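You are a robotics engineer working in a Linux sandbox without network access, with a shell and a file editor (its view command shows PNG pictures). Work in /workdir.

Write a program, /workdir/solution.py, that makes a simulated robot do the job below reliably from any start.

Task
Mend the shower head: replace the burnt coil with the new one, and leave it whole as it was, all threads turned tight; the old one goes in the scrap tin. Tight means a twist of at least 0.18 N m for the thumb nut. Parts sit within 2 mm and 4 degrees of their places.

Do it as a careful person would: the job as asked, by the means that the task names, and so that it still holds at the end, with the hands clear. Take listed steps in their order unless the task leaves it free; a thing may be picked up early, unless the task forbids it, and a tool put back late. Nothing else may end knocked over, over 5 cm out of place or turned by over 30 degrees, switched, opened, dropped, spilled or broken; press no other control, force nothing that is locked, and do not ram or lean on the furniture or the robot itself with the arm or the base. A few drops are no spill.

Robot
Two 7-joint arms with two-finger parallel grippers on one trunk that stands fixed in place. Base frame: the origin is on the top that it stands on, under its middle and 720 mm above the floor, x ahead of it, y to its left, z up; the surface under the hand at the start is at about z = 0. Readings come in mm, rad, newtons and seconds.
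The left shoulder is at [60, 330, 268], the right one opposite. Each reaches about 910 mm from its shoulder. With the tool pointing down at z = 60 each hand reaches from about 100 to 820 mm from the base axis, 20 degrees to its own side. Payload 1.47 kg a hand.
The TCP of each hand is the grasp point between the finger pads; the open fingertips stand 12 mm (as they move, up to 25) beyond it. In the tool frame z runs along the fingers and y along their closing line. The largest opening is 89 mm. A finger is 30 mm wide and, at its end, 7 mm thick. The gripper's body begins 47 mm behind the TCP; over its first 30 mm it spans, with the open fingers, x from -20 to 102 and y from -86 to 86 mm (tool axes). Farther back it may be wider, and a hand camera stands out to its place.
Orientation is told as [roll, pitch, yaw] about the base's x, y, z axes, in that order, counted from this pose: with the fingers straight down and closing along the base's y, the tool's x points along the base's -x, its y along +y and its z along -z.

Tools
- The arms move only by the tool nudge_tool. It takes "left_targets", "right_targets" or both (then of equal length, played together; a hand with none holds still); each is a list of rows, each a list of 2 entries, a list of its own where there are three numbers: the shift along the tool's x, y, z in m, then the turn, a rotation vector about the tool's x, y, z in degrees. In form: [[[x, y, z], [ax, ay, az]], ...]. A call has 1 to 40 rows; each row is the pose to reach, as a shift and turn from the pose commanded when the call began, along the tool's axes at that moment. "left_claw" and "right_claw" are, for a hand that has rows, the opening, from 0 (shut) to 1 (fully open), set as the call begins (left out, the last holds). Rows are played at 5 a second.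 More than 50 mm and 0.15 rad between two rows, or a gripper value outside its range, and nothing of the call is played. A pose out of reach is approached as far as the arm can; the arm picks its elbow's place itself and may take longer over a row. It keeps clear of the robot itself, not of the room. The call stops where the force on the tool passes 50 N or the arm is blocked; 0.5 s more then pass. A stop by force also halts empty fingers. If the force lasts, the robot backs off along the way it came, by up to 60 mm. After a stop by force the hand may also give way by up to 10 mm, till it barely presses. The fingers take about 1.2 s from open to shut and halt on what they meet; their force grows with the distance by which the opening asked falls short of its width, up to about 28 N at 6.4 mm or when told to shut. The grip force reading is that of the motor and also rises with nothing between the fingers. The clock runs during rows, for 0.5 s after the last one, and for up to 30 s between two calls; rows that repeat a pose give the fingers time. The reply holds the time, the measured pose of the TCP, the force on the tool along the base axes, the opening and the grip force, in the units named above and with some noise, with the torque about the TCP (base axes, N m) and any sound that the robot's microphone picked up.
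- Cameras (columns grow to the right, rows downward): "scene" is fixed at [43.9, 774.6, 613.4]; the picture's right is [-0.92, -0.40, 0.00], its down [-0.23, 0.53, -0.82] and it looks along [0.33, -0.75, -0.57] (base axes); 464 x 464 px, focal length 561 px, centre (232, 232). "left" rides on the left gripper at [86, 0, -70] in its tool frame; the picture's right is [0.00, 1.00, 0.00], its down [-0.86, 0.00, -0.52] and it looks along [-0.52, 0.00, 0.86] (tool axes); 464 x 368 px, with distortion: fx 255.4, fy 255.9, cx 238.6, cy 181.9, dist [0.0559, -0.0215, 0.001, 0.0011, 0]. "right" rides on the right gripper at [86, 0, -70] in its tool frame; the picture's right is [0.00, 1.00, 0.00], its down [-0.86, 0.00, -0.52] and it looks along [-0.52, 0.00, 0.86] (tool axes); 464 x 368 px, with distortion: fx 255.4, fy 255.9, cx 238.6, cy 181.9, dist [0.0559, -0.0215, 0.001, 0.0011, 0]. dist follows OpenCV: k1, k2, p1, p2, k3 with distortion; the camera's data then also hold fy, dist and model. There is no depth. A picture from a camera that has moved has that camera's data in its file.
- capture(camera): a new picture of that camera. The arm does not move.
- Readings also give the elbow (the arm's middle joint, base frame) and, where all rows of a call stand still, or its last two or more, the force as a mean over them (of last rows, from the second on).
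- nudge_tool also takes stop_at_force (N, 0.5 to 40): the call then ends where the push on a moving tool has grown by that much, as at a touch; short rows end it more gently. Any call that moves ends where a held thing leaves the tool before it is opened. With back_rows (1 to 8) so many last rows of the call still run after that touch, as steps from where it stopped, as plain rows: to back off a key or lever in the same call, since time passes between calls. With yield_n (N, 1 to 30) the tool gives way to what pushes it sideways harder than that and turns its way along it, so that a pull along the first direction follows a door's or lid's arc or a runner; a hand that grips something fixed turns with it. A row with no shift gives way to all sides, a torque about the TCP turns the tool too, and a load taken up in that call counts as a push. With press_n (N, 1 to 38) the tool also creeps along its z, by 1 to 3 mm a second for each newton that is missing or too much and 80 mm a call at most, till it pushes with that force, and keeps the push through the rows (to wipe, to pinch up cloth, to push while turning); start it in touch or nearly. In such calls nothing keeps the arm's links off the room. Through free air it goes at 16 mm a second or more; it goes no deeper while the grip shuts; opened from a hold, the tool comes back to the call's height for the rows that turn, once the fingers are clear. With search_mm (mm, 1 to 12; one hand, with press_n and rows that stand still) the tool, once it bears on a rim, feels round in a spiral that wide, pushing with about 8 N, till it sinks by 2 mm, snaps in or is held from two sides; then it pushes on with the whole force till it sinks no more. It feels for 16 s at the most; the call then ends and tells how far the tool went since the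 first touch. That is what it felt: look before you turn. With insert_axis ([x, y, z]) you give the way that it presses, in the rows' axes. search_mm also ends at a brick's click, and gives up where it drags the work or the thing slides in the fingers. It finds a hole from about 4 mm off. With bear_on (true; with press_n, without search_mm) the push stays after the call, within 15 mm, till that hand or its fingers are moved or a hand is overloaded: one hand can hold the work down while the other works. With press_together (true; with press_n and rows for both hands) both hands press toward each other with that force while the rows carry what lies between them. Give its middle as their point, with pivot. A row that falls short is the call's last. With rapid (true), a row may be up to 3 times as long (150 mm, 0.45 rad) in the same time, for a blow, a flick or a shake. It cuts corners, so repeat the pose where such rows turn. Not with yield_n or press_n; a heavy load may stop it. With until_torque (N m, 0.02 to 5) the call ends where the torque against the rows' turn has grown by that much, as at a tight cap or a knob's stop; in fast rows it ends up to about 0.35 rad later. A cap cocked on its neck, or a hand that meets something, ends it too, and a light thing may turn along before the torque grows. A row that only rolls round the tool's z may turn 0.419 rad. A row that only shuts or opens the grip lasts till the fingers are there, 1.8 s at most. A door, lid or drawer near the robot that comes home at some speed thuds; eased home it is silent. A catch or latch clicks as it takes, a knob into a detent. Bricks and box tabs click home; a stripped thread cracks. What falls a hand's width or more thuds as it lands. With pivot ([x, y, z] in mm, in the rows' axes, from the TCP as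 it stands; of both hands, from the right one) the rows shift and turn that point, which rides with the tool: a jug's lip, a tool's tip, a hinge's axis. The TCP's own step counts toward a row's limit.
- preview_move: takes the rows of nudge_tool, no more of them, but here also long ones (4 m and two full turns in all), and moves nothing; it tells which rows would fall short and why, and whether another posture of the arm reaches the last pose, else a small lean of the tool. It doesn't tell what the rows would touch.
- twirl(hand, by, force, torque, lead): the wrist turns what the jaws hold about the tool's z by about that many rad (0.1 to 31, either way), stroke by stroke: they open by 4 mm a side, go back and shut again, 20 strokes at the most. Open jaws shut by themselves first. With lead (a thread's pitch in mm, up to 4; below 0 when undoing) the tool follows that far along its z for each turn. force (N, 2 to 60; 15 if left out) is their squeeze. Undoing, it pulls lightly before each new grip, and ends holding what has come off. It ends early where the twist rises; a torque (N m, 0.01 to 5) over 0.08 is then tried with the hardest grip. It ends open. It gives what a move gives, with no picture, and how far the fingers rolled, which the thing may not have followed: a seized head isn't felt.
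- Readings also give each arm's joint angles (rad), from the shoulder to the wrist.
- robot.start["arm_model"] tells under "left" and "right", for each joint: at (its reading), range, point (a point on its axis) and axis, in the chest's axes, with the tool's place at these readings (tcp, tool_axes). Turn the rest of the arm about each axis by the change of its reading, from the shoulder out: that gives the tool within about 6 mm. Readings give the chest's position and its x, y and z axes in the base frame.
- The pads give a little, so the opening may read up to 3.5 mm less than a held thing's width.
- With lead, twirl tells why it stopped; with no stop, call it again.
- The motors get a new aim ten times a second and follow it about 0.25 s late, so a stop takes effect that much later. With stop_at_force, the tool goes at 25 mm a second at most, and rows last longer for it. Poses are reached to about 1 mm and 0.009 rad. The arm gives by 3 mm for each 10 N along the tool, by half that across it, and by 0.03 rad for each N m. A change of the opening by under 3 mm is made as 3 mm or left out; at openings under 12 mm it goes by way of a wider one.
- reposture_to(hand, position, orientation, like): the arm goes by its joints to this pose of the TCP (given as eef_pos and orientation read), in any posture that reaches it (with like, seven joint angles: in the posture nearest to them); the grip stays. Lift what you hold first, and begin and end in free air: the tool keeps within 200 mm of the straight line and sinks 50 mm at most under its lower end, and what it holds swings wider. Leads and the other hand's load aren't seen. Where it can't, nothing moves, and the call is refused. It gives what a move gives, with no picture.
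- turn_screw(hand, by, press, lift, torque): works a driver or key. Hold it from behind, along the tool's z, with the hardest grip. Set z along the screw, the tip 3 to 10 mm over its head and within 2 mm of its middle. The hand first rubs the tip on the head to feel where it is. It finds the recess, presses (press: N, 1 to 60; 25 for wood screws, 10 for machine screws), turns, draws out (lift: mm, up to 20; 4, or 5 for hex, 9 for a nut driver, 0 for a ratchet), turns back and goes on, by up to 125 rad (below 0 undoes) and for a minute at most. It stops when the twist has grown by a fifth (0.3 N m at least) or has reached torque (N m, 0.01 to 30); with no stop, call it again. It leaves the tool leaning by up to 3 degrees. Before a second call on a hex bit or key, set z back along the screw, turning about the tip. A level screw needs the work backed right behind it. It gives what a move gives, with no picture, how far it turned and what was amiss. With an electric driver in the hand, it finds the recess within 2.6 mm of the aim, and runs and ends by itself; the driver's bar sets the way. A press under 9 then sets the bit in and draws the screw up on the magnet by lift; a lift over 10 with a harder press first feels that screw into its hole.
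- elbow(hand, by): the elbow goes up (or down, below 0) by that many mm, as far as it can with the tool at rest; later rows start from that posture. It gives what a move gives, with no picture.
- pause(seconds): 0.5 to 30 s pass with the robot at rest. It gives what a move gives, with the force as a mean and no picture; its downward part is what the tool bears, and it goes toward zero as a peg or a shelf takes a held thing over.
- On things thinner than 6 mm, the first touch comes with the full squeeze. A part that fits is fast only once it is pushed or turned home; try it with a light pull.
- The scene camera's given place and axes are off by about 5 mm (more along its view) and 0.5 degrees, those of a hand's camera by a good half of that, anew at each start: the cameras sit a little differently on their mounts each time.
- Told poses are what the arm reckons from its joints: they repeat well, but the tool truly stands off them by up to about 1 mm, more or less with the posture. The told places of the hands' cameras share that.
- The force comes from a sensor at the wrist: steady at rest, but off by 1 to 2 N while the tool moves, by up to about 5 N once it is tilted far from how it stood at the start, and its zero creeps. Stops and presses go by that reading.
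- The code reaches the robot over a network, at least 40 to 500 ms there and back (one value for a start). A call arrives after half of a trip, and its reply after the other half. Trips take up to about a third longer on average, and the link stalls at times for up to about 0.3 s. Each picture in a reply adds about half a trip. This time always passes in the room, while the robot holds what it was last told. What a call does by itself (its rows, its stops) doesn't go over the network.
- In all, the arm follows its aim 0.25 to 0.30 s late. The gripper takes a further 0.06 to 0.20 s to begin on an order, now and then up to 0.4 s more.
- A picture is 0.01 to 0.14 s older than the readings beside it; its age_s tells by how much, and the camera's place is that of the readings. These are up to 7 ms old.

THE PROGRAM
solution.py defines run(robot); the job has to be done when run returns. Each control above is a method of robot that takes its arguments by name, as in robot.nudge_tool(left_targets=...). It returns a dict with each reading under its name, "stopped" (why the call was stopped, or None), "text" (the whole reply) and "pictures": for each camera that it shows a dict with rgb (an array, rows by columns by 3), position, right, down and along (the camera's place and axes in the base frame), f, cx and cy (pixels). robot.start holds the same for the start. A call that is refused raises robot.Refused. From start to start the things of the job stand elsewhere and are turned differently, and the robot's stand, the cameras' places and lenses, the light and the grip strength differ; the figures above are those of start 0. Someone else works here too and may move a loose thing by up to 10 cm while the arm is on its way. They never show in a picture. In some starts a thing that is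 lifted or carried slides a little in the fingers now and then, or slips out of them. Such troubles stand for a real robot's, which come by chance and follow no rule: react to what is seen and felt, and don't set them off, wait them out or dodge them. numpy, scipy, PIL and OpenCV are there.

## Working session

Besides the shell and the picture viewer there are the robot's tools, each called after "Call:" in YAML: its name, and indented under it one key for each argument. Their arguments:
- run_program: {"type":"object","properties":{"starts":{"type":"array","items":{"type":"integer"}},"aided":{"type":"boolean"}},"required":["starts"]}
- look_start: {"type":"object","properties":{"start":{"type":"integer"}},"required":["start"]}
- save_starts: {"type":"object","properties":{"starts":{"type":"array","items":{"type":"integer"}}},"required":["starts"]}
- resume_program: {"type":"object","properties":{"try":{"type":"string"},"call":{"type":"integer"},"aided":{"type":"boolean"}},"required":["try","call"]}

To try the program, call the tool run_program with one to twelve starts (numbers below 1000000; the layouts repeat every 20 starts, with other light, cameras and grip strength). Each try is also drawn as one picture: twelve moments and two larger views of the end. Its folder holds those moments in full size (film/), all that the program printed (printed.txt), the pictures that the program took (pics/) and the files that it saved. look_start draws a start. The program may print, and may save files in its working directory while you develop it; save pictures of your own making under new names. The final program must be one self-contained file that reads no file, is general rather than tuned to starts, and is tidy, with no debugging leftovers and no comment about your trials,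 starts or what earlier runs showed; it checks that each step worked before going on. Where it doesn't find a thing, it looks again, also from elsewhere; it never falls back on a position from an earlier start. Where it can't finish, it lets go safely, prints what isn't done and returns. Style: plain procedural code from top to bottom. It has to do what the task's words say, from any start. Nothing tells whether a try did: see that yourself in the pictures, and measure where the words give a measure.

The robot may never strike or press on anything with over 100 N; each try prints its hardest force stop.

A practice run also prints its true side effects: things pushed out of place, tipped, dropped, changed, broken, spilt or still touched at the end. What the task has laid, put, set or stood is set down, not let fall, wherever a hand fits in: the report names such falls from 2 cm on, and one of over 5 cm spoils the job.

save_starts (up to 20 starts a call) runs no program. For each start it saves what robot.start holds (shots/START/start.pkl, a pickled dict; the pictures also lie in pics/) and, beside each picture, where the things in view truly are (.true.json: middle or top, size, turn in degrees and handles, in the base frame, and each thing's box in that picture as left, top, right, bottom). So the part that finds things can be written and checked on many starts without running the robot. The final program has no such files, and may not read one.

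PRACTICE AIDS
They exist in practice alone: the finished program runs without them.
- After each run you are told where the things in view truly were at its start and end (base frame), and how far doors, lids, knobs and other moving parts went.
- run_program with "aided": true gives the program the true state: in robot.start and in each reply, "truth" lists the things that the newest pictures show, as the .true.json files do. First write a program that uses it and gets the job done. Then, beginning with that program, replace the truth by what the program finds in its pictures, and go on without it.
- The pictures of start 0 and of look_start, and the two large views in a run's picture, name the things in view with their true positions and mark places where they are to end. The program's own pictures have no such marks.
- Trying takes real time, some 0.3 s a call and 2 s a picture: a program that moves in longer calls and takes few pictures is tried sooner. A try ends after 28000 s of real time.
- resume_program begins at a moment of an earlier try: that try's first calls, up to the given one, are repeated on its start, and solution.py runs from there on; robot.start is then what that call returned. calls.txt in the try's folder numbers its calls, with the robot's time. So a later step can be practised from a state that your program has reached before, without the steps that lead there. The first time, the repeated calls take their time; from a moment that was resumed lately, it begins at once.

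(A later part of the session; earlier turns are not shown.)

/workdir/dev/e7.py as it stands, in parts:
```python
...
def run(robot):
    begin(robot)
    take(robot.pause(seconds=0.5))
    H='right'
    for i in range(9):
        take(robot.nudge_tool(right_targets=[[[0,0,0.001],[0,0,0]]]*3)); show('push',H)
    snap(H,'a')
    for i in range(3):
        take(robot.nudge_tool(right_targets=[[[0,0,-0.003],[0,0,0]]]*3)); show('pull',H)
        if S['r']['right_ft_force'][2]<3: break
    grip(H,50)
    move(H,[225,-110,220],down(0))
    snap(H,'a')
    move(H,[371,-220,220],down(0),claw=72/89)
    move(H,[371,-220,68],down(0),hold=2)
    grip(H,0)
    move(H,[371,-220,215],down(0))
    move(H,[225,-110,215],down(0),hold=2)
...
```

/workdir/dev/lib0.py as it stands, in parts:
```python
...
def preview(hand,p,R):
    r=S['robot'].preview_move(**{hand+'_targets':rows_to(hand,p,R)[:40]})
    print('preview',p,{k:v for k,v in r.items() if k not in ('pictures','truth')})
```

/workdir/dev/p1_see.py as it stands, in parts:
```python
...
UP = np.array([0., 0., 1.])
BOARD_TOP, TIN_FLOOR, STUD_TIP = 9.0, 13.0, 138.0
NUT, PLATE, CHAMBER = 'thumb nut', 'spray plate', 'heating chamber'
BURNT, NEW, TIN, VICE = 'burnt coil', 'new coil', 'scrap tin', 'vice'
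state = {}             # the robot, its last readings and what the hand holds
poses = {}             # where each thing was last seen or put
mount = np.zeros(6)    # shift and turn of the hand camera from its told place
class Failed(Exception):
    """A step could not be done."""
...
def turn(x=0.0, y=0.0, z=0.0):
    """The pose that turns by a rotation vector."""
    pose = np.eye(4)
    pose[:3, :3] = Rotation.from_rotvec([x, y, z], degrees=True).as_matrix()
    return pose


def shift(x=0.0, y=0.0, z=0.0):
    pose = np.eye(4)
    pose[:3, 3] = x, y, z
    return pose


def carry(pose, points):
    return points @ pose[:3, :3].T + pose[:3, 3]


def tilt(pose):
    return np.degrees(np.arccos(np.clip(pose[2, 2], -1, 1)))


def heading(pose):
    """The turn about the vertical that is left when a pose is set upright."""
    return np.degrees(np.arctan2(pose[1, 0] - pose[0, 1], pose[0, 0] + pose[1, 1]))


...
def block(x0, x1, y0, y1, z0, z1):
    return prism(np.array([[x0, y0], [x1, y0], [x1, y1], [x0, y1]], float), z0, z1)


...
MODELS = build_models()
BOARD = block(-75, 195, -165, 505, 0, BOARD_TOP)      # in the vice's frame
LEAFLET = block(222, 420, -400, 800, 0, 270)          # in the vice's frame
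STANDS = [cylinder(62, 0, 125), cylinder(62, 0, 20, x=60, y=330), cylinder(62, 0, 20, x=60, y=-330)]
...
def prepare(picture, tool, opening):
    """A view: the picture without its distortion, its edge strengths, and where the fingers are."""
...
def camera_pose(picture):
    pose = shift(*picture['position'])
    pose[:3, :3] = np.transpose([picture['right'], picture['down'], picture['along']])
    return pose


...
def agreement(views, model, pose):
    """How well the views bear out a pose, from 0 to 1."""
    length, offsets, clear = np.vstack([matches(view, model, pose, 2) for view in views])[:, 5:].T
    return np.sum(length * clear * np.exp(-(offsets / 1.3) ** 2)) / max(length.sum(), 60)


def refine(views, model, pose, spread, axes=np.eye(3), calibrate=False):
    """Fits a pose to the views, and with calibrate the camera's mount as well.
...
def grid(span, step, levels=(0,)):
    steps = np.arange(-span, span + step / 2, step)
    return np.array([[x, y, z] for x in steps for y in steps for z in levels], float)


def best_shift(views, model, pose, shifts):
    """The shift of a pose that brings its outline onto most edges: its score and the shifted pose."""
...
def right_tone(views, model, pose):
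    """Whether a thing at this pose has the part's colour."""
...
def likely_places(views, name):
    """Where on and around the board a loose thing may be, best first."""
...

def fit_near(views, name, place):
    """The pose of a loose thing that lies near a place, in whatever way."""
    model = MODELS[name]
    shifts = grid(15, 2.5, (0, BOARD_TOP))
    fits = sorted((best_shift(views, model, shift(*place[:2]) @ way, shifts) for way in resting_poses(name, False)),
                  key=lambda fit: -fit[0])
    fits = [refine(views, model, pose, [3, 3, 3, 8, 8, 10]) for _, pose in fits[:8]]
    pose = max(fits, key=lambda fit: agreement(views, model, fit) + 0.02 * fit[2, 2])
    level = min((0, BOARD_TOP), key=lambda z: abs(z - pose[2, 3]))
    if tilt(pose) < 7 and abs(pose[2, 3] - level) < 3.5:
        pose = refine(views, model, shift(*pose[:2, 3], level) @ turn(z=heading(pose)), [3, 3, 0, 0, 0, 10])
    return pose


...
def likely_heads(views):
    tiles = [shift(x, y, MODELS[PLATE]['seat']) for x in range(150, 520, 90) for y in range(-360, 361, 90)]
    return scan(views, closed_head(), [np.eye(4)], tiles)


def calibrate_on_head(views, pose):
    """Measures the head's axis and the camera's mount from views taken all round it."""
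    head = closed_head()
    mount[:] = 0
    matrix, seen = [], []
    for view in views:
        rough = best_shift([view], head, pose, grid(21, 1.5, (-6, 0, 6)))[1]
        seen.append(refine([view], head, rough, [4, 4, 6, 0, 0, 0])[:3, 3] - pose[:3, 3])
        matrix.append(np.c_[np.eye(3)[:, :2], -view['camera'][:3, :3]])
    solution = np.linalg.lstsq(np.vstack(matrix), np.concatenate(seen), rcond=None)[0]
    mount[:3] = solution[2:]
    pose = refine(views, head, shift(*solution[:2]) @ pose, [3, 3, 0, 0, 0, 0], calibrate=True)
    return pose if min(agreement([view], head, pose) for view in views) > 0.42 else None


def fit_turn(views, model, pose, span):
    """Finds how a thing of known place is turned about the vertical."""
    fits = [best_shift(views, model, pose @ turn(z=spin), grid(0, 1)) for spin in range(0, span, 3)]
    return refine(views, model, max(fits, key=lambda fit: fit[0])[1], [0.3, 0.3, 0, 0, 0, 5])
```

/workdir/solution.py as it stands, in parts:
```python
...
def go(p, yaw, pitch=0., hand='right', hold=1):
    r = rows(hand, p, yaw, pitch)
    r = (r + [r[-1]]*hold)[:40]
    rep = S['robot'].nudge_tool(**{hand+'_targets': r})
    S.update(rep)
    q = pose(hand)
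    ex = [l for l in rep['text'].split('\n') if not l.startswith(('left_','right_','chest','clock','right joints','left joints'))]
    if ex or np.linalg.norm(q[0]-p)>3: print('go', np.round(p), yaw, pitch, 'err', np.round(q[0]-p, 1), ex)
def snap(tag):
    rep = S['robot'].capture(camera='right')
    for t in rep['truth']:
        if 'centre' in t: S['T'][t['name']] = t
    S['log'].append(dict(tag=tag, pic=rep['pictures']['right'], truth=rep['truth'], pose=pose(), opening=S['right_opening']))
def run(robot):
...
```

```bash
cd /workdir/dev && cat > p2_act.py <<'E'


# ---------------------------------------------------------------- moving the hand
# A station is a hand pose as six numbers: x, y, z, roll, pitch, yaw, with the yaw not wrapped.

DOWN = turn(y=180)
STILL = [[0, 0, 0], [0, 0, 0]]
FULL_OPENING = 89.0


class Mishap(Exception):
    """Something happened that calls for a new look and another attempt."""


def reading(name):
    return np.array(state['reply']['right_' + name], float)


def station_pose(station):
    pose = shift(*station[:3])
    pose[:3, :3] = Rotation.from_euler('xyz', station[3:], degrees=True).as_matrix()
    return pose @ DOWN


def station_of(pose, near=-120.0):
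    roll, pitch, yaw = Rotation.from_matrix((pose @ DOWN)[:3, :3]).as_euler('xyz', degrees=True)
    return np.r_[pose[:3, 3], roll, pitch, near + (yaw - near + 180) % 360 - 180]


def hand():
    return station_pose(np.r_[reading('eef_pos'), np.degrees(reading('orientation'))])


def here():
    return station_of(hand(), np.degrees(state['wrist'] - reading('joint angles')[6]))


def between(start, end, step, angle):
    count = int(max(norm((end - start)[:3]) / step, norm((end - start)[3:]) / angle)) + 1
    return [start + (end - start) * (k + 1) / count for k in range(count)]


def rows_from(start, stations):
    moves = [inv(start) @ station_pose(station) for station in stations]
    return [[(move[:3, 3] / 1000).tolist(), Rotation.from_matrix(move[:3, :3]).as_rotvec(degrees=True).tolist()]
            for move in moves]


def gripping(name):
    return -6 < reading('opening') - MODELS[name]['width'] < 9


def nudge(rows, **options):
    """Plays rows with the right hand. Returns why the call was stopped, if it was."""
    state['reply'] = state['robot'].nudge_tool(right_targets=rows, **options)
    name = state['held']
    if name and not gripping(name):
        state['held'] = None
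        raise Mishap(f'the {name} slipped out of the fingers')
    return state['reply']['stopped']


def move(station, step=40.0, **options):
    """Moves along a straight line. Returns why it stopped on the way, if it did."""
    for _ in range(6):
        stations = between(here(), station, step, 7.5)
        stopped = nudge(rows_from(hand(), stations[:22]), **options)
        if stopped or len(stations) <= 22:
            break
    return stopped or (None if norm((here() - station)[:3]) < 5 else 'the arm fell short')


def move_freely(station, step=40.0, **options):
    stopped = move(station, step, **options)
    if stopped:
        raise Mishap(stopped)


def move_up(distance, step=40.0, **options):
    return move(here() + [0, 0, distance, 0, 0, 0], step, **options)


def settle(pose):
    """Brings the hand onto a nearby pose as exactly as the arm will."""
    for _ in range(4):
        off = inv(hand()) @ pose
        if norm(off[:2, 3]) < 0.45 and abs(off[2, 3]) < 1 and tilt(off) < 0.6 and abs(heading(off)) < 0.8:
            return
        move_freely(station_of(pose, here()[5]), 10)


def set_jaws(opening):
    if opening:
        state['held'] = None
    nudge([STILL], right_claw=min(opening / FULL_OPENING, 1))


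def press(force, rows=(STILL,) * 10, **options):
    """Pushes straight down with this force."""
    return nudge(list(rows), press_n=force, insert_axis=(-hand()[2, :3]).tolist(), **options)


def look():
    picture = state['robot'].capture(camera='right')['pictures']['right']
    return prepare(picture, camera_pose(picture) @ state['camera_to_tool'], reading('opening'))


# ---------------------------------------------------------------- keeping clear

def hand_points(opening):
    """Points on the hand in the tool frame, each with the room that it needs."""
    points = [(x, side * (opening / 2 + out), z, room) for side in (-1, 1) for x in (-15, 0, 15)
              for out, z, room in ((0, 25, 0.5), (7, 25, 0.5), (9, 12, 3), (14, 0, 4), (22, -15, 5), (32, -30, 6))]
    points += [(x, y, z, 9) for x in np.linspace(-20, 102, 9) for y in np.linspace(-86, 86, 11) for z in (-47, -77)]
    points += [(x, y, -115, 12) for x in np.linspace(-45, 110, 7) for y in (-50, -25, 0, 25, 50)]
    points += [(55 * np.cos(a), 55 * np.sin(a), z, 12) for a in np.arange(8) * np.pi / 4 for z in (-150, -200, -250)]
    return np.array(points, float)


def distances(points, skip=(), ground=True):
    """How far each point is from the nearest known thing, near enough."""
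    groups = [(MODELS[name]['solids'], pose) for name, pose in poses.items() if name not in skip]
    groups.append((STANDS, np.eye(4)))
    if VICE in poses:
        groups.append(([LEAFLET, BOARD] if ground else [LEAFLET], poses[VICE]))
    nearest = points[:, 2].copy() if ground else np.full(len(points), np.inf)
    for solids, pose in groups:
        local = carry(inv(pose), points)
        for solid in solids:
            nearest = np.minimum(nearest, (local @ solid['planes'][:, :3].T - solid['planes'][:, 3]).max(1))
    return nearest


def has_room(pose, points, skip=()):
    return np.all(distances(carry(pose, points[:, :3]), skip) > points[:, 3])


def route(end, opening):
    """Stations that lead up, across at the lowest clear height, and down to the end."""
    points = hand_points(opening) + [0, 0, 0, 8]
    if state['held']:
        load = carry(state['grip'], MODELS[state['held']]['corners'])
        points = np.vstack([points, np.c_[load, np.full(len(load), 14)]])
    start = here()
    for z in np.arange(max(start[2], end[2]), 420, 12):
        first, second = np.r_[start[:2], z, start[3:]], np.r_[end[:2], z, end[3:]]
        if all(has_room(station_pose(station), points) for station in between(first, second, 25, 12)):
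            return [first, second, end]
    return None


def within_reach(stations):
    path = [here()]
    for station in stations:
        path += between(path[-1], station, 150, 40)
    reply = state['robot'].preview_move(right_targets=rows_from(hand(), path[1:41]))
    return 'fall short' not in reply['text']


def can_serve(pose, hover, opening, skip=()):
    """Whether the hand has room at a pose and gets there by way of the hover pose."""
    if not has_room(pose, hand_points(opening), skip):
        return False
    way = route(station_of(hover), opening)
    return bool(way) and within_reach(way + [station_of(pose, way[-1][5])])


def travel(pose, opening=None):
    """Goes to a pose in free air, setting the jaws on the way if an opening is given."""
    way = route(station_of(pose), max(opening or 0, reading('opening')))
    if way is None:
        raise Mishap('there is no clear way for the hand')
    for station in way:
        claw = dict(right_claw=min(opening / FULL_OPENING, 1)) if opening and station is not way[0] else {}
        if claw or np.abs(station - here()).max() > 3:
            move_freely(station, **claw)
            opening = None if claw else opening


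# ---------------------------------------------------------------- looking for things

SURVEYS = ([(340, -130, 380, 0, 22, 0), (340, 130, 380, 0, 22, 0)],
           [(280, 220, 320, 0, 0, -150), (280, 0, 320, 0, 0, -180), (300, -220, 320, 0, 0, -180)],
           [(380, -260, 340, 0, 22, 0), (300, 0, 300, 0, 15, 0), (380, 260, 340, 0, 22, 0)])


def views_from(stations, count=None):
    """Pictures from those of these stations that the hand can get to."""
    views = []
    for station in stations:
        pose = station_pose(station)
        if len(views) != count and can_serve(pose, pose, FULL_OPENING):
            travel(pose, FULL_OPENING)
            views.append(look())
    return views


def look_round(place, z):
    """Two close pictures of a place, from different sides."""
    yaws = sorted(range(-270, 31, 60), key=lambda yaw: abs(yaw - np.clip(here()[5], -150, -30)))
    return views_from([(*place[:2], height, 0, 0, yaw) for height in (z, z + 60, z + 120) for yaw in yaws], 2)


def on_stud(name):
    return name in poses and norm((poses[name] - poses[VICE])[:2, 3]) < 5


def see_on_stud(name):
    """The pose of a part that sits anywhere on the stud, or None."""
    model = MODELS[name]
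    views = look_round(poses[VICE][:2, 3], 190)
    if len(views) < 2:
        return None
    rises = np.outer(np.arange(-1, STUD_TIP - model['entry'] - model['seat'] + 2), UP)
    fits = [best_shift(views, model, poses[VICE] @ shift(z=model['seat']) @ turn(z=spin), rises)
            for spin in (range(0, 180, 6) if model.get('keyed') else [0])]
    pose = refine(views, model, max(fits, key=lambda fit: fit[0])[1], [0.5, 0.5, 1, 0, 0, 5])
    return pose if agreement(views, model, pose) > 0.36 and right_tone(views, model, pose) else None


def find(name):
    """Looks over the bench for a loose thing, and then closely at the likely places."""
    model = MODELS[name]
    poses.pop(name, None)
    for stations in SURVEYS:
        views = views_from(stations)
        for place in likely_places(views, name)[:3] if views else []:
            views = look_round(place, 150)
            if len(views) < 2:
                continue
            pose = fit_near(views, name, place)
            if agreement(views, model, pose) > 0.45 and right_tone(views, model, pose):
                poses[name] = pose
                return
        pose = see_on_stud(name) if 'seat' in model else None
        if pose is not None:
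            poses[name] = pose
            return
    raise Failed(f'the {name} was not found')


def find_head():
    """Finds the head in its vice, and calibrates the camera on its nozzles."""
    for stations in SURVEYS:
        mount[:] = 0
        views = views_from(stations)
        for guess in likely_heads(views)[:2] if views else []:
            views = views_from([(*guess[:2, 3], z, 0, 0, yaw)
                                for z, yaw in ((260, 0), (175, 0), (200, -90), (175, -180), (260, -180))])
            pose = calibrate_on_head(views, guess) if len(views) > 3 else None
            if pose is not None:
                poses[VICE] = fit_turn(views, MODELS[VICE], shift(*pose[:2, 3]), 360)
                poses[VICE][:2, 3] = pose[:2, 3]
                for name in (PLATE, NUT):
                    poses[name] = poses[VICE] @ shift(z=MODELS[name]['seat'])
                return
    raise Failed('the shower head was not found')


# ---------------------------------------------------------------- picking up and setting down

def jaw_opening(name):
    return MODELS[name]['width'] + 19


def end_grips(name, pose):
    """Hand poses that take a part from its top along its axis, best first."""
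    model = MODELS[name]
    grips = [pose @ shift(z=model['hold']) @ turn(z=spin) @ DOWN for spin in range(0, 360, 15)]
    costs = [abs(station_of(grip)[5] + 10) for grip in grips]
    if model.get('keyed'):      # with the foot's long side to the camera
        costs = [cost + 8 * abs(15 * k % 180 - 90) for k, cost in enumerate(costs)]
    return [grips[k] for k in np.argsort(costs)]


def side_grips(name, pose):
    """Hand poses that take a lying part across its axis; the first leans so that it can stand it up."""
    model = MODELS[name]
    top = np.degrees(np.arctan2(pose[1, 2], pose[0, 2]))
    spot = carry(pose, 1.5 * model['middle'])
    grips = []
    for yaw, pitch in ((top + 180, -25), (top + 180, 0), (top, 0), (top, 25), (top, -25), (top + 180, 25)):
        depth = 12 if pitch == 0 else 16
        grips.append(station_pose([*spot, 0, pitch, yaw]) @ shift(z=model['width'] / 2 - 17 - depth))
    return grips


def fit_in_hand(view, name, grip):
    """Where a view shows the held part in the tool frame, allowing for a slide or a swing."""
    model, tool = MODELS[name], view['tool']
    slides = grid(12, 1.5)[:, [0, 2, 1]] @ tool[:3, :3].T
    fits = [tool @ grip] + [best_shift([view], model, tool @ shift(z=15) @ turn(y=swing) @ shift(z=-15) @ grip,
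                                       slides)[1] for swing in (-24, -16, -8, 0, 8, 16, 24)]
    fits = [refine([view], model, fit, [2, 0.2, 2, 0.3, 3, 2], tool[:3, :3]) for fit in fits]
    scores = np.array([agreement([view], model, fit) for fit in fits])
    scores[0] += 0.04
    return inv(tool) @ fits[scores.argmax()], scores.max()


def grasp(name):
    """Closes the jaws on a part, watching on the way down that it is still there."""
    pose, opening = poses[name], jaw_opening(name)
    if tilt(pose) > 135:
        raise Failed(f'the {name} stands on its head')
    grips = end_grips(name, pose) if tilt(pose) < 45 else side_grips(name, pose)
    grip = next((grip for grip in grips if can_serve(grip, grip @ shift(z=-85), opening, [name])), None)
    if grip is None:
        raise Failed(f'the hand cannot get at the {name}')
    grip = inv(pose) @ grip
    travel(pose @ grip @ shift(z=-85), opening)
    views = []
    for back in (40, 0, None):
        views.append(look())
        pose = follow(views, name, pose)
        if pose is None:
            del poses[name]
            raise Mishap(f'the {name} is not where it was')
        if back is not None:
            move_freely(station_of(pose @ grip @ shift(z=-back), here()[5]), 5 if back == 0 else 15, stop_at_force=6)
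    settle(pose @ grip)
    set_jaws(0)
    view = look()
    pose = follow([view], name, pose)
    del poses[name]
    if pose is None or not gripping(name):
        raise Mishap(f'the jaws did not get the {name}')
    grip = inv(view['tool']) @ pose
    state.update(held=name, grip=grip, seen=fit_in_hand(view, name, grip)[0])


def check_grip():
    """Looks whether the held part has slid in the fingers, and if so allows for it."""
    name = state['held']
    seen, score = fit_in_hand(look(), name, state['seen'])
    if score < 0.3:
        return
    slide = seen @ inv(state['seen'])
    corners = carry(state['grip'], MODELS[name]['corners'])
    if norm(carry(slide, corners) - corners, axis=1).mean() > 1.0:
        state.update(grip=slide @ state['grip'], seen=seen)


def hand_for(target):
    return target @ inv(state['grip'])


def height_over(target):
    """How far the held part is above a pose."""
    return (hand() @ state['grip'] - target)[2, 3]


def bring(targets, above, skip=()):
    """Carries the held part over the first of these poses that the hand can serve, and returns that pose."""
    opening = jaw_opening(state['held'])
    for target in targets:
        if can_serve(hand_for(target), shift(z=above) @ hand_for(target), opening, skip):
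            travel(shift(z=above) @ hand_for(target))
            check_grip()
            settle(shift(z=above) @ hand_for(target))
            return target
    raise Failed(f'the hand cannot bring the {state["held"]} to its place')


def lower_to(target, below=6.0):
    """Lowers the held part till it touches, slowly near the target. Returns its height over the target."""
    if height_over(target) > 12 and move_up(9 - height_over(target), 5, stop_at_force=4):
        return height_over(target)
    move_up(-below - height_over(target), 1.5, stop_at_force=3)
    return height_over(target)


def let_go(level):
    """Opens the jaws on a part that rests at this level, and lifts the hand clear of it."""
    name, pose = state['held'], hand() @ state['grip']
    poses[name] = shift(*pose[:2, 3], level) @ turn(z=heading(pose)) if tilt(pose) < 20 else pose
    set_jaws(jaw_opening(name))
    move_freely(here() + [0, 0, 55, 0, 0, 0], 20)


def set_down(target):
    if lower_to(target) > 8 and lower_to(target) > 8:
        raise Mishap(f'something is in the way under the {state["held"]}')
    let_go(target[2, 3])


def free_places(name, room):
    """Places on the board with this much room round the part, those near the head first."""
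    radius = norm(MODELS[name]['corners'][:, :2], axis=1).max()
    low, high = BOARD['corners'].min(0) + radius + 10, BOARD['corners'].max(0) - radius - 10
    places = np.array([[x, y, BOARD_TOP] for x in np.arange(low[0], high[0], 12) for y in np.arange(low[1], high[1], 12)])
    places = carry(poses[VICE], places[np.argsort(norm(places, axis=1))])
    gaps = np.min([distances(places + z * UP, ground=False) for z in (5, 30)], 0)
    return places[gaps > radius + room]


def upright_at(place, yaws):
    """Standing poses of the held part at a place, for these yaws of the hand."""
    level = station_pose(np.r_[here()[:5], 0]) @ state['grip']
    return [shift(*place) @ turn(z=heading(level) + yaw) for yaw in yaws]


def park():
    """Stands the held part on a free place of the board."""
    name = state['held']
    targets = [target for room in (50, 30) for yaws in ([0], [-90, -180])
               for place in free_places(name, room) for target in upright_at(place, yaws)]
    set_down(bring(targets, 25))


def stand_up():
    """Stands a part that is held across its axis upright or, from a grip that cannot, lays it better."""
    name = state['held']
    places = free_places(name, 70)
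    places = places[np.argsort(-distances(places + 30 * UP, ground=False), kind='stable')][:40:4]
    lying = hand() @ state['grip']
    lying[:2, 3] -= carry(lying, MODELS[name]['middle'])[:2]
    lying[2, 3] -= carry(lying, MODELS[name]['corners'])[:, 2].min()
    top = np.degrees(np.arctan2(lying[1, 2], lying[0, 2]))
    if state['grip'][0, 2] > 0 and state['grip'][2, 2] > 0.3:
        across = heading(turn(*np.cross(lying[:3, 2], UP) * 90) @ lying)
        targets = [shift(*place) @ turn(z=across + way - top) for way in (40, 70, 10, 100) for place in places]
    else:
        targets = [shift(*place) @ turn(z=way - top) @ lying for way in (10, 120, 40, -30) for place in places]
    set_down(bring(targets, 30))


def pick_up(name):
    """Takes a part from its top and lifts it free, standing it up first if it lies."""
    for _ in range(4):
        if name not in poses:
            find(name)
        mounted, lying = on_stud(name), tilt(poses[name]) > 45
        grasp(name)
        if mounted:
            take_off_stud(name)
        else:
            move_freely(here() + [0, 0, 25, 0, 0, 0], 10)
        if not lying:
            return
        stand_up()
    raise Mishap(f'the {name} still lies on its side')


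# ---------------------------------------------------------------- work on the stud

def twirl(by, **options):
    """Turns the nut on its thread till the robot tells of a stop."""
    for _ in range(6):
        state['reply'] = state['robot'].twirl(hand='right', by=by, force=25, lead=np.copysign(1.25, by), **options)
        if state['reply']['stopped']:
            break
    return state['reply']['stopped'] or ''


def take_off_stud(name):
    model = MODELS[name]
    if name == NUT and 'come off' not in twirl(-25):
        state['held'] = None
        raise Mishap('the thumb nut did not come off')
    clear = shift(z=STUD_TIP - model['entry'] + 12)
    if model.get('keyed'):
        move_freely(here() + [0, 0, 16, 0, 0, 0], 2)
    move_freely(here() - [0, 0, height_over(clear), 0, 0, 0], 8)


def seat_poses(name):
    """The part's place in the head: as it was turned before, then the other turns that fit."""
    model = MODELS[name]
    seat = poses[VICE] @ shift(z=model['seat'])
    if model.get('keyed'):
        seats = [seat @ turn(z=state['pins'] + spin) for spin in (0, 180)]
        return sorted(seats, key=lambda seat: abs(station_of(hand_for(seat))[5] + 60))
    return ([] if name == NUT else [seat]) + upright_at(seat[:3, 3], (0, -45, -90))


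def slide_onto_stud():
    """Slides the held part down the stud till it rests. Returns its place in the head."""
    name = state['held']
    tip = STUD_TIP - MODELS[name]['entry'] - MODELS[name]['seat']
    seat = bring(seat_poses(name), tip + 15)
    settle(shift(z=tip + 5) @ hand_for(seat))
    if lower_to(shift(z=tip) @ seat, 9) > -6:
        press(8, search_mm=5)
        if height_over(seat) > tip - 4:
            raise Mishap(f'the {name} did not find the stud')
    if height_over(seat) > 2 and lower_to(seat, 3) > 2:
        press(8, yield_n=2)
    return seat


def refit():
    """Puts the held chamber or plate back."""
    seat = slide_onto_stud()
    if height_over(seat) > 2.5:
        raise Mishap(f'the {state["held"]} did not go all the way down')
    let_go(seat[2, 3])


def is_fast():
    """Whether the held part withstands a light pull."""
    return bool(move_up(5, 0.5, stop_at_force=3))


def plug_in():
    """Puts the held coil on its pins and pushes it home."""
    seat = slide_onto_stud()
    press(36, [STILL] * 15)
    if height_over(seat) > 1.5:
        raise Mishap('the new coil did not go home')
    let_go(seat[2, 3])


def screw_on():
    """Starts the held nut on the stud and turns it tight."""
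    seat = bring(seat_poses(NUT), STUD_TIP - MODELS[NUT]['seat'] + 15)
    top = shift(z=STUD_TIP - MODELS[NUT]['seat']) @ seat
    settle(shift(z=4) @ hand_for(top))
    lower_to(top, 4)
    stopped = twirl(31, torque=0.3)
    tight = 'torque asked' in stopped and height_over(seat) < 2
    let_go(seat[2, 3])
    if not tight:
        del poses[NUT]
        raise Mishap('the thumb nut did not run down tight')


def scrap():
    """Sets the held coil down in the tin."""
    floor = poses[TIN][:3, 3] + (TIN_FLOOR - BOARD_TOP) * UP
    target = bring(upright_at(floor, sorted(range(-240, 41, 20), key=lambda yaw: abs(yaw - here()[5]))), 50, [TIN])
    view = look()
    view['fingers'].append(block(-22, 22, -22, 22, -5, 45))
    if follow([view], TIN, poses[TIN]) is None:
        del poses[TIN]
        raise Mishap('the scrap tin is not where it was')
    set_down(target)


def recover():
    """Frees the hand after a mishap: what it still holds is set down, and it backs away."""
    if state['held']:
        if distances(carry(hand() @ state['grip'], UP[None]), [state['held']])[0] < 60:
            move_up(60, 8)
        check_grip()
        if tilt(hand() @ state['grip']) < 45:
            park()
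        else:
            stand_up()
    else:
        set_jaws(max(reading('opening'), 55))
        move_up(max(0, 130 - here()[2], 40), 20)


def handle(name, deliver):
    """Picks a part up and delivers it; after a mishap it looks again and starts anew."""
    for attempt in range(7):
        try:
            if attempt:
                recover()
            if deliver is scrap and TIN not in poses:
                find(TIN)
            pick_up(name)
            deliver()
            return
        except Mishap as mishap:
            print(f'trying again: {mishap}')
    raise Failed(f'the {name} could not be put in its place')


# ---------------------------------------------------------------- the job

def confirm_seated(name):
    """Looks at a part in the head; it has to sit at its place."""
    pose = see_on_stud(name)
    if pose is None or abs(pose[2, 3] - MODELS[name]['seat']) > 2:
        raise Failed(f'the {name} is not seen at its place in the head')
    poses[name] = poses[VICE] @ shift(z=MODELS[name]['seat']) @ turn(z=heading(pose) - heading(poses[VICE]))


def get_ready():
    left = state['reply']
    start = np.r_[left['left_eef_pos'], np.degrees(left['left_orientation'])]
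    aside = between(start, np.array([320., 500., 400., 0., 0., 0.]), 40, 7.5)
    state['reply'] = state['robot'].nudge_tool(left_targets=rows_from(station_pose(start), aside))
    find_head()
    find(TIN)
    find(NEW)
    if tilt(poses[NEW]) > 45:
        handle(NEW, park)


def open_head():
    handle(NUT, park)
    handle(PLATE, park)
    confirm_seated(CHAMBER)
    handle(CHAMBER, park)


def scrap_burnt_coil():
    confirm_seated(BURNT)
    state['pins'] = heading(poses[BURNT]) - heading(poses[VICE])
    handle(BURNT, scrap)


def fit_new_coil():
    handle(NEW, plug_in)
    confirm_seated(NEW)


def close_head():
    for name in (CHAMBER, PLATE):
        handle(name, refit)
        confirm_seated(name)


def tighten_nut():
    handle(NUT, screw_on)
    confirm_seated(NUT)


def run(robot):
    state.update(robot=robot, reply=robot.start, held=None, wrist=robot.start['right_joint angles'][6])
    state['camera_to_tool'] = inv(camera_pose(robot.start['pictures']['right'])) @ hand()
    steps = [('find the things', get_ready), ('open the head', open_head),
             ('put the burnt coil in the tin', scrap_burnt_coil), ('fit the new coil', fit_new_coil),
             ('close the head', close_head), ('tighten the thumb nut', tighten_nut)]
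    try:
        while steps:
            steps[0][1]()
            steps.pop(0)
        print('The shower head is mended.')
    except (Failed, Mishap, robot.Refused) as trouble:
        print(f'Stopped: {trouble}. Not done: {"; ".join(text for text, _ in steps)}.')
    try:
        if state['held']:
            recover()
        move_up(max(0, 300 - here()[2]))
    except (Failed, Mishap, robot.Refused) as trouble:
        print(f'The hand could not be cleared: {trouble}.')
E
cat > dbg.py <<'E'


# ================= development logging
import functools, json, pickle
np.set_printoptions(precision=1, suppress=True, linewidth=200)
LOG = dict(depth=0, calls=0, looks=[], truth={})
def _fmt(v):
    if isinstance(v, np.ndarray) and v.shape == (4, 4):
        return f'<{v[:3,3]} h{heading(v):.1f} t{tilt(v):.1f}>'
    if isinstance(v, (float, np.floating)): return f'{v:.2f}'
    if isinstance(v, tuple): return '(' + ','.join(_fmt(x) for x in v) + ')'
    if isinstance(v, list): return f'[{len(v)}]'
    if isinstance(v, dict): return '{}'
    if callable(v): return v.__name__
    return str(v)[:110]
def _say(*a):
    print(f"{LOG['calls']:3d} {state['reply']['clock']:6.1f} " + ' ' * LOG['depth'] + ' '.join(str(x) for x in a))
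def _wrap(name, before=False):
    f = globals()[name]
    @functools.wraps(f)
    def g(*a, **k):
        if before: _say('>', name, *map(_fmt, a))
        LOG['depth'] += 1
        try: r = f(*a, **k)
        finally: LOG['depth'] -= 1
        if not before or r is not None: _say(name, *map(_fmt, a if not before else ()), '=', _fmt(r))
        if name == 'handle': pickle.dump(dict(poses=poses, mount=mount, state={k: v for k, v in state.items() if k not in ('robot', 'reply')}), open(f"state_{LOG['calls']}.pkl", 'wb'))
        if name in ('grasp',): pickle.dump(dict(poses=poses, mount=mount, state={k: v for k, v in state.items() if k not in ('robot', 'reply')}), open(f"state_{LOG['calls']}.pkl", 'wb'))
        return r
    globals()[name] = g
for _n in ('find', 'find_head', 'handle', 'grasp', 'park', 'stand_up', 'take_off_stud', 'slide_onto_stud', 'recover', 'scrap', 'plug_in', 'screw_on', 'refit', 'bring'):
    _wrap(_n, True)
for _n in ('lower_to', 'see_on_stud', 'fit_near', 'twirl', 'is_fast', 'calibrate_on_head'):
    _wrap(_n)
_follow = follow
def follow(views, name, pose):
    r = _follow(views, name, pose)
    t = LOG['truth'].get(name)
    _say('follow', name, _fmt(r), 'agr', _fmt(agreement(views[-1:], MODELS[name], pose if r is None else r)), '' if r is None else f'd {(r-pose)[:3,3]}', t or '')
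    return r
_fih = fit_in_hand
def fit_in_hand(view, name, grip):
    r = _fih(view, name, grip)
    d = r[0] @ inv(grip); m = carry(grip, MODELS[name]['middle'])
    _say('inhand', name, 'mid', m, 'd', carry(d, m) - m, 'rot', Rotation.from_matrix(d[:3, :3]).as_rotvec(degrees=True), 'score', _fmt(r[1]), 'op', reading('opening'), 'est', carry(view['tool'] @ r[0], MODELS[name]['middle']), LOG['truth'].get(name) or '')
    return r
class _Robot:
    def __init__(self, robot): self._r = robot; self.start = robot.start; self.Refused = robot.Refused
    def __getattr__(self, n):
        f = getattr(self._r, n)
        def g(**k):
            r = f(**k); LOG['calls'] += 1
            if n == 'capture':
                LOG['truth'] = {t['name']: (t['centre'], t['yaw'], t['tilt']) for t in r.get('truth', []) if 'centre' in t}
                LOG['looks'].append((LOG['calls'], float(reading('opening')), mount.copy(), LOG['truth']))
            elif n == 'preview_move':
                if 'fall short' in r['text']: _say('preview', r['text'][:150].replace('\n', ' '))
            else:
                ex = [l for l in r['text'].split('\n') if not l.startswith(('left_', 'right_', 'chest', 'clock', 'right joints', 'left joints', 'stopped', 'fingers rolled', 'strokes')) and l.strip()]
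                if ex or r['stopped'] or 'press_n' in k or n == 'twirl':
                    _say('.', n[:5], {a: b for a, b in k.items() if 'targets' not in a and a not in ('insert_axis', 'hand', 'lead', 'force')}, r['right_eef_pos'], 'F', r['right_ft_force'], 'op', r['right_opening'], (r['stopped'] or '')[:90], [e[:170] for e in ex] or '')
            return r
        return g
_run = run
def run(robot):
    try: _run(_Robot(robot))
    finally:
        pickle.dump(LOG['looks'], open('looks.pkl', 'wb'))
        print('END clock', state['reply']['clock'], 'calls', LOG['calls'])
E
cat > build.sh <<'E'
cd /workdir/dev; cat p1_see.py p2_act.py "$@" > ../solution.py; python3 -c "import sys; sys.path.insert(0,'..'); import solution"
E
bash build.sh dbg.py
```

```text
(no output)
```

Call:
run_program:
  starts: [0,2,4]
  aided: true

```text
start 0: the program ran to its end; ended at 5 s after 2 calls; force stops 0; side effects: none; picture: runs/013_start0/film.png
truly, at the start (base frame, mm): spray plate middle [225.0, -110.0, 103.0], turned -90.0 degrees; new coil middle [195.0, 52.0, 27.0], turned -32.0 degrees; thumb nut middle [225.0, -110.0, 137.0], turned -90.0 degrees; scrap tin top [230.0, 295.0, 13.0], turned -90.0 degrees; shower head leaflet middle [563.0, 109.0, 133.0], turned -89.0 degrees; shower repair board middle [285.0, 60.0, 5.0], turned -90.0 degrees; shower head body middle [249.0, -140.0, 74.0], turned -90.0 degrees; scrap tin middle [230.0, 295.0, 23.0], turned -90.0 degrees
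truly, at the end (base frame, mm): spray plate middle [225.0, -110.0, 103.0], turned -90.0 degrees; scrap tin top [230.0, 295.0, 13.0], turned -90.0 degrees; shower head body middle [249.0, -140.0, 74.0], turned -90.0 degrees; scrap tin middle [230.0, 295.0, 23.0], turned -90.0 degrees; shower head leaflet middle [563.0, 109.0, 133.0], turned -89.0 degrees
  1    3.6 > find_head
Stopped: the shower head was not found. Not done: find the things; open the head; put the burnt coil in the tin; fit the new coil; close the head; tighten the thumb nut.
END clock 4.8 calls 2

start 2: the program crashed; ended at 14 s after 12 calls; force stops 0; side effects: none; picture: runs/013_start2/film.png
truly, at the start (base frame, mm): spray plate middle [225.0, -160.0, 103.0], turned -90.0 degrees; new coil middle [114.0, 33.0, 17.0], turned -71.0 degrees; thumb nut middle [225.0, -160.0, 137.0], turned -90.0 degrees; scrap tin top [230.0, 245.0, 13.0], turned -90.0 degrees; shower head leaflet middle [545.0, -32.0, 133.0], turned -92.0 degrees; shower repair board middle [285.0, 10.0, 5.0], turned -90.0 degrees; shower head body middle [249.0, -190.0, 74.0], turned -90.0 degrees; scrap tin middle [230.0, 245.0, 23.0], turned -90.0 degrees; yellow t-shirt middle [285.0, -532.0, 38.0], its own corners (two of the hem, then the upper outer ends) [[287.0, -605.0, 1.0], [277.0, -544.0, 1.0], [371.0, -477.0, 1.0], [205.0, -586.0, 1.0]], the middle of its top edge [287.0, -452.0, 12.0], 18% lying open
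truly, at the end (base frame, mm): spray plate middle [225.0, -160.0, 103.0], turned -90.0 degrees; new coil middle [114.0, 33.0, 17.0], turned -71.0 degrees; thumb nut middle [225.0, -160.0, 137.0], turned -90.0 degrees; scrap tin top [230.0, 245.0, 13.0], turned -90.0 degrees; shower head body middle [249.0, -190.0, 74.0], turned -90.0 degrees; shower repair board middle [285.0, 10.0, 5.0], turned -90.0 degrees; shower head leaflet middle [545.0, -32.0, 133.0], turned -92.0 degrees; yellow t-shirt middle [285.0, -532.0, 38.0], its own corners (two of the hem, then the upper outer ends) [[287.0, -605.0, 1.0], [277.0, -544.0, 1.0], [371.0, -477.0, 1.0], [205.0, -586.0, 1.0]], the middle of its top edge [287.0, -452.0, 12.0], 18% lying open
  1    3.8 > find_head
END clock 13.3 calls 12
Traceback (most recent call last):
  File "solution.py", line 1160, in run
    try: _run(_Robot(robot))
         ~~~~^^^^^^^^^^^^^^^
  File "solution.py", line 1084, in run
    steps[0][1]()
    ~~~~~~~~~~~^^
  File "solution.py", line 1040, in get_ready
    find_head()
    ~~~~~~~~~^^
  File "solution.py", line 1118, in g
    try: r = f(*a, **k)
             ~^^^^^^^^^
  File "solution.py", line 703, in find_head
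    views = views_from([(*guess[:2, 3], z, 0, 0, yaw)
  File "solution.py", line 649, in views_from
    views.append(look())
                 ~~~~^^
  File "solution.py", line 559, in look
    picture = state['robot'].capture(camera='right')['pictures']['right']
              ~~~~~~~~~~~~~~~~~~~~~~^^^^^^^^^^^^^^^^
  File "solution.py", line 1148, in g
    LOG['truth'] = {t['name']: (t['centre'], t['yaw'], t['tilt']) for t in r.get('truth', []) if 'centre' in t}
                                             ~^^^^^^^
KeyError: 'yaw'

start 4: the program crashed; ended at 16 s after 12 calls; force stops 0; side effects: none; picture: runs/013_start4/film.png
truly, at the start (base frame, mm): spray plate middle [275.0, -160.0, 103.0], turned -90.0 degrees; new coil middle [190.0, -23.0, 24.0], turned 31.0 degrees; thumb nut middle [275.0, -160.0, 137.0], turned -90.0 degrees; scrap tin top [280.0, 245.0, 13.0], turned -90.0 degrees; shower head leaflet middle [608.0, 18.0, 133.0], turned -88.0 degrees; shower head body middle [299.0, -190.0, 74.0], turned -90.0 degrees; yellow t-shirt middle [335.0, -532.0, 38.0], its own corners (two of the hem, then the upper outer ends) [[337.0, -605.0, 1.0], [327.0, -544.0, 1.0], [421.0, -477.0, 1.0], [255.0, -586.0, 1.0]], the middle of its top edge [337.0, -452.0, 12.0], 18% lying open; shower repair board middle [335.0, 10.0, 5.0], turned -90.0 degrees; scrap tin middle [280.0, 245.0, 23.0], turned -90.0 degrees
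truly, at the end (base frame, mm): spray plate middle [275.0, -160.0, 103.0], turned -90.0 degrees; new coil middle [190.0, -23.0, 24.0], turned 31.0 degrees; thumb nut middle [275.0, -160.0, 137.0], turned -90.0 degrees; scrap tin top [280.0, 245.0, 13.0], turned -90.0 degrees; shower head body middle [299.0, -190.0, 74.0], turned -90.0 degrees; shower repair board middle [335.0, 10.0, 5.0], turned -90.0 degrees; shower head leaflet middle [608.0, 18.0, 133.0], turned -88.0 degrees; yellow t-shirt middle [335.0, -532.0, 38.0], its own corners (two of the hem, then the upper outer ends) [[337.0, -605.0, 1.0], [327.0, -544.0, 1.0], [421.0, -477.0, 1.0], [255.0, -586.0, 1.0]], the middle of its top edge [337.0, -452.0, 12.0], 18% lying open
  1    3.8 > find_head
END clock 16.0 calls 12
Traceback (most recent call last):
  File "solution.py", line 1160, in run
    try: _run(_Robot(robot))
         ~~~~^^^^^^^^^^^^^^^
  File "solution.py", line 1084, in run
    steps[0][1]()
    ~~~~~~~~~~~^^
  File "solution.py", line 1040, in get_ready
    find_head()
    ~~~~~~~~~^^
  File "solution.py", line 1118, in g
    try: r = f(*a, **k)
             ~^^^^^^^^^
  File "solution.py", line 703, in find_head
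    views = views_from([(*guess[:2, 3], z, 0, 0, yaw)
  File "solution.py", line 649, in views_from
    views.append(look())
                 ~~~~^^
  File "solution.py", line 559, in look
    picture = state['robot'].capture(camera='right')['pictures']['right']
              ~~~~~~~~~~~~~~~~~~~~~~^^^^^^^^^^^^^^^^
  File "solution.py", line 1148, in g
    LOG['truth'] = {t['name']: (t['centre'], t['yaw'], t['tilt']) for t in r.get('truth', []) if 'centre' in t}
                                             ~^^^^^^^
KeyError: 'yaw'
```

```bash
cd /workdir/dev && python3 - <<'E'
s=open('p2_act.py').read()
s=s.replace("for z in np.arange(max(start[2], end[2]), 420, 12):","for z in max(start[2], end[2]) + np.arange(0, 260, 12):")
open('p2_act.py','w').write(s)
s=open('dbg.py').read()
s=s.replace("if 'centre' in t}","if 'centre' in t and 'yaw' in t}")
s=s.replace("""        print('END clock'""","""        open('log.txt', 'w').write('\\n'.join(LOG['lines']))
        print('END clock'""")
s=s.replace("LOG = dict(depth=0,","LOG = dict(lines=[], depth=0,")
s=s.replace("""    print(f"{LOG['calls']:3d} {state""","""    LOG['lines'].append(f"{LOG['calls']:3d} {state""")
s=s.replace("def _wrap(name","import builtins\ndef print(*a):\n    _say('PRINT', *a); builtins.print(*a)\ndef _wrap(name")
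open('dbg.py','w').write(s)
E
bash build.sh dbg.py
```

```text
(no output)
```

Call:
run_program:
  starts: [0,2,4]
  aided: true

```text
start 0: the program ran to its end; ended at 923 s after 460 calls; force stops 0; side effects: none; picture: runs/014_start0/film.png
truly, at the start (base frame, mm): spray plate middle [225.0, -110.0, 103.0], turned -90.0 degrees; new coil middle [195.0, 52.0, 27.0], turned -32.0 degrees; thumb nut middle [225.0, -110.0, 137.0], turned -90.0 degrees; scrap tin top [230.0, 295.0, 13.0], turned -90.0 degrees; shower head leaflet middle [563.0, 109.0, 133.0], turned -89.0 degrees; shower repair board middle [285.0, 60.0, 5.0], turned -90.0 degrees; shower head body middle [249.0, -140.0, 74.0], turned -90.0 degrees; scrap tin middle [230.0, 295.0, 23.0], turned -90.0 degrees
truly, at the end (base frame, mm): heating chamber middle [356.0, -237.0, 35.0], turned -76.0 degrees; spray plate middle [351.0, 142.0, 35.0], turned -75.0 degrees; new coil middle [225.0, -108.0, 87.0], turned 90.0 degrees; thumb nut middle [295.0, 51.0, 17.0], turned -94.0 degrees; burnt coil middle [230.0, 296.0, 31.0], turned -71.0 degrees; scrap tin top [230.0, 296.0, 13.0], turned -90.0 degrees; shower head body middle [249.0, -138.0, 74.0], turned -90.0 degrees; shower repair board middle [285.0, 61.0, 5.0], turned -90.0 degrees; scrap tin middle [230.0, 296.0, 23.0], turned -90.0 degrees
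trying again: the arm fell short
trying again: the arm fell short
trying again: the arm fell short
trying again: the arm fell short
trying again: the arm fell short
trying again: the arm fell short
trying again: the arm fell short
Stopped: the new coil could not be put in its place. Not done: fit the new coil; close the head; tighten the thumb nut.
END clock 922.4 calls 460

start 2: the program ran to its end; ended at 712 s after 680 calls; force stops 0; side effects: none; picture: runs/014_start2/film.png
truly, at the start (base frame, mm): spray plate middle [225.0, -160.0, 103.0], turned -90.0 degrees; new coil middle [114.0, 33.0, 17.0], turned -71.0 degrees; thumb nut middle [225.0, -160.0, 137.0], turned -90.0 degrees; scrap tin top [230.0, 245.0, 13.0], turned -90.0 degrees; shower head leaflet middle [545.0, -32.0, 133.0], turned -92.0 degrees; shower repair board middle [285.0, 10.0, 5.0], turned -90.0 degrees; shower head body middle [249.0, -190.0, 74.0], turned -90.0 degrees; scrap tin middle [230.0, 245.0, 23.0], turned -90.0 degrees; yellow t-shirt middle [285.0, -532.0, 38.0], its own corners (two of the hem, then the upper outer ends) [[287.0, -605.0, 1.0], [277.0, -544.0, 1.0], [371.0, -477.0, 1.0], [205.0, -586.0, 1.0]], the middle of its top edge [287.0, -452.0, 12.0], 18% lying open
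truly, at the end (base frame, mm): spray plate middle [225.0, -160.0, 103.0], turned -90.0 degrees; new coil middle [338.0, 77.0, 26.0], turned 102.0 degrees; scrap tin top [230.0, 245.0, 13.0], turned -90.0 degrees; shower head leaflet middle [545.0, -32.0, 133.0], turned -92.0 degrees; shower repair board middle [285.0, 10.0, 5.0], turned -90.0 degrees; scrap tin middle [230.0, 245.0, 23.0], turned -90.0 degrees; shower head body middle [249.0, -190.0, 74.0], turned -90.0 degrees
trying again: the new coil still lies on its side
trying again: the new coil still lies on its side
trying again: the new coil still lies on its side
trying again: the new coil still lies on its side
trying again: the new coil still lies on its side
trying again: the new coil still lies on its side
trying again: the new coil still lies on its side
Stopped: the new coil could not be put in its place. Not done: find the things; open the head; put the burnt coil in the tin; fit the new coil; close the head; tighten the thumb nut.
END clock 711.8 calls 680

start 4: the program ran to its end; ended at 679 s after 394 calls; force stops 0; side effects: none; picture: runs/014_start4/film.png
truly, at the start (base frame, mm): spray plate middle [275.0, -160.0, 103.0], turned -90.0 degrees; new coil middle [190.0, -23.0, 24.0], turned 31.0 degrees; thumb nut middle [275.0, -160.0, 137.0], turned -90.0 degrees; scrap tin top [280.0, 245.0, 13.0], turned -90.0 degrees; shower head leaflet middle [608.0, 18.0, 133.0], turned -88.0 degrees; shower head body middle [299.0, -190.0, 74.0], turned -90.0 degrees; yellow t-shirt middle [335.0, -532.0, 38.0], its own corners (two of the hem, then the upper outer ends) [[337.0, -605.0, 1.0], [327.0, -544.0, 1.0], [421.0, -477.0, 1.0], [255.0, -586.0, 1.0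]], the middle of its top edge [337.0, -452.0, 12.0], 18% lying open; shower repair board middle [335.0, 10.0, 5.0], turned -90.0 degrees; scrap tin middle [280.0, 245.0, 23.0], turned -90.0 degrees
truly, at the end (base frame, mm): heating chamber middle [405.0, -289.0, 35.0], turned -75.0 degrees; spray plate middle [389.0, 19.0, 35.0], turned -74.0 degrees; new coil middle [276.0, -159.0, 87.0], turned 90.0 degrees; thumb nut middle [286.0, 1.0, 17.0], turned -75.0 degrees; burnt coil middle [279.0, 245.0, 31.0], turned -90.0 degrees; scrap tin top [280.0, 245.0, 13.0], turned -90.0 degrees; shower head body middle [300.0, -189.0, 74.0], turned -90.0 degrees; shower repair board middle [335.0, 10.0, 5.0], turned -90.0 degrees; shower head leaflet middle [608.0, 18.0, 133.0], turned -88.0 degrees
trying again: the burnt coil is not where it was
trying again: the arm fell short
trying again: the arm fell short
trying again: the arm fell short
trying again: the arm fell short
trying again: the arm fell short
trying again: the arm fell short
trying again: the arm fell short
Stopped: the new coil could not be put in its place. Not done: fit the new coil; close the head; tighten the thumb nut.
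END clock 679.1 calls 394
```

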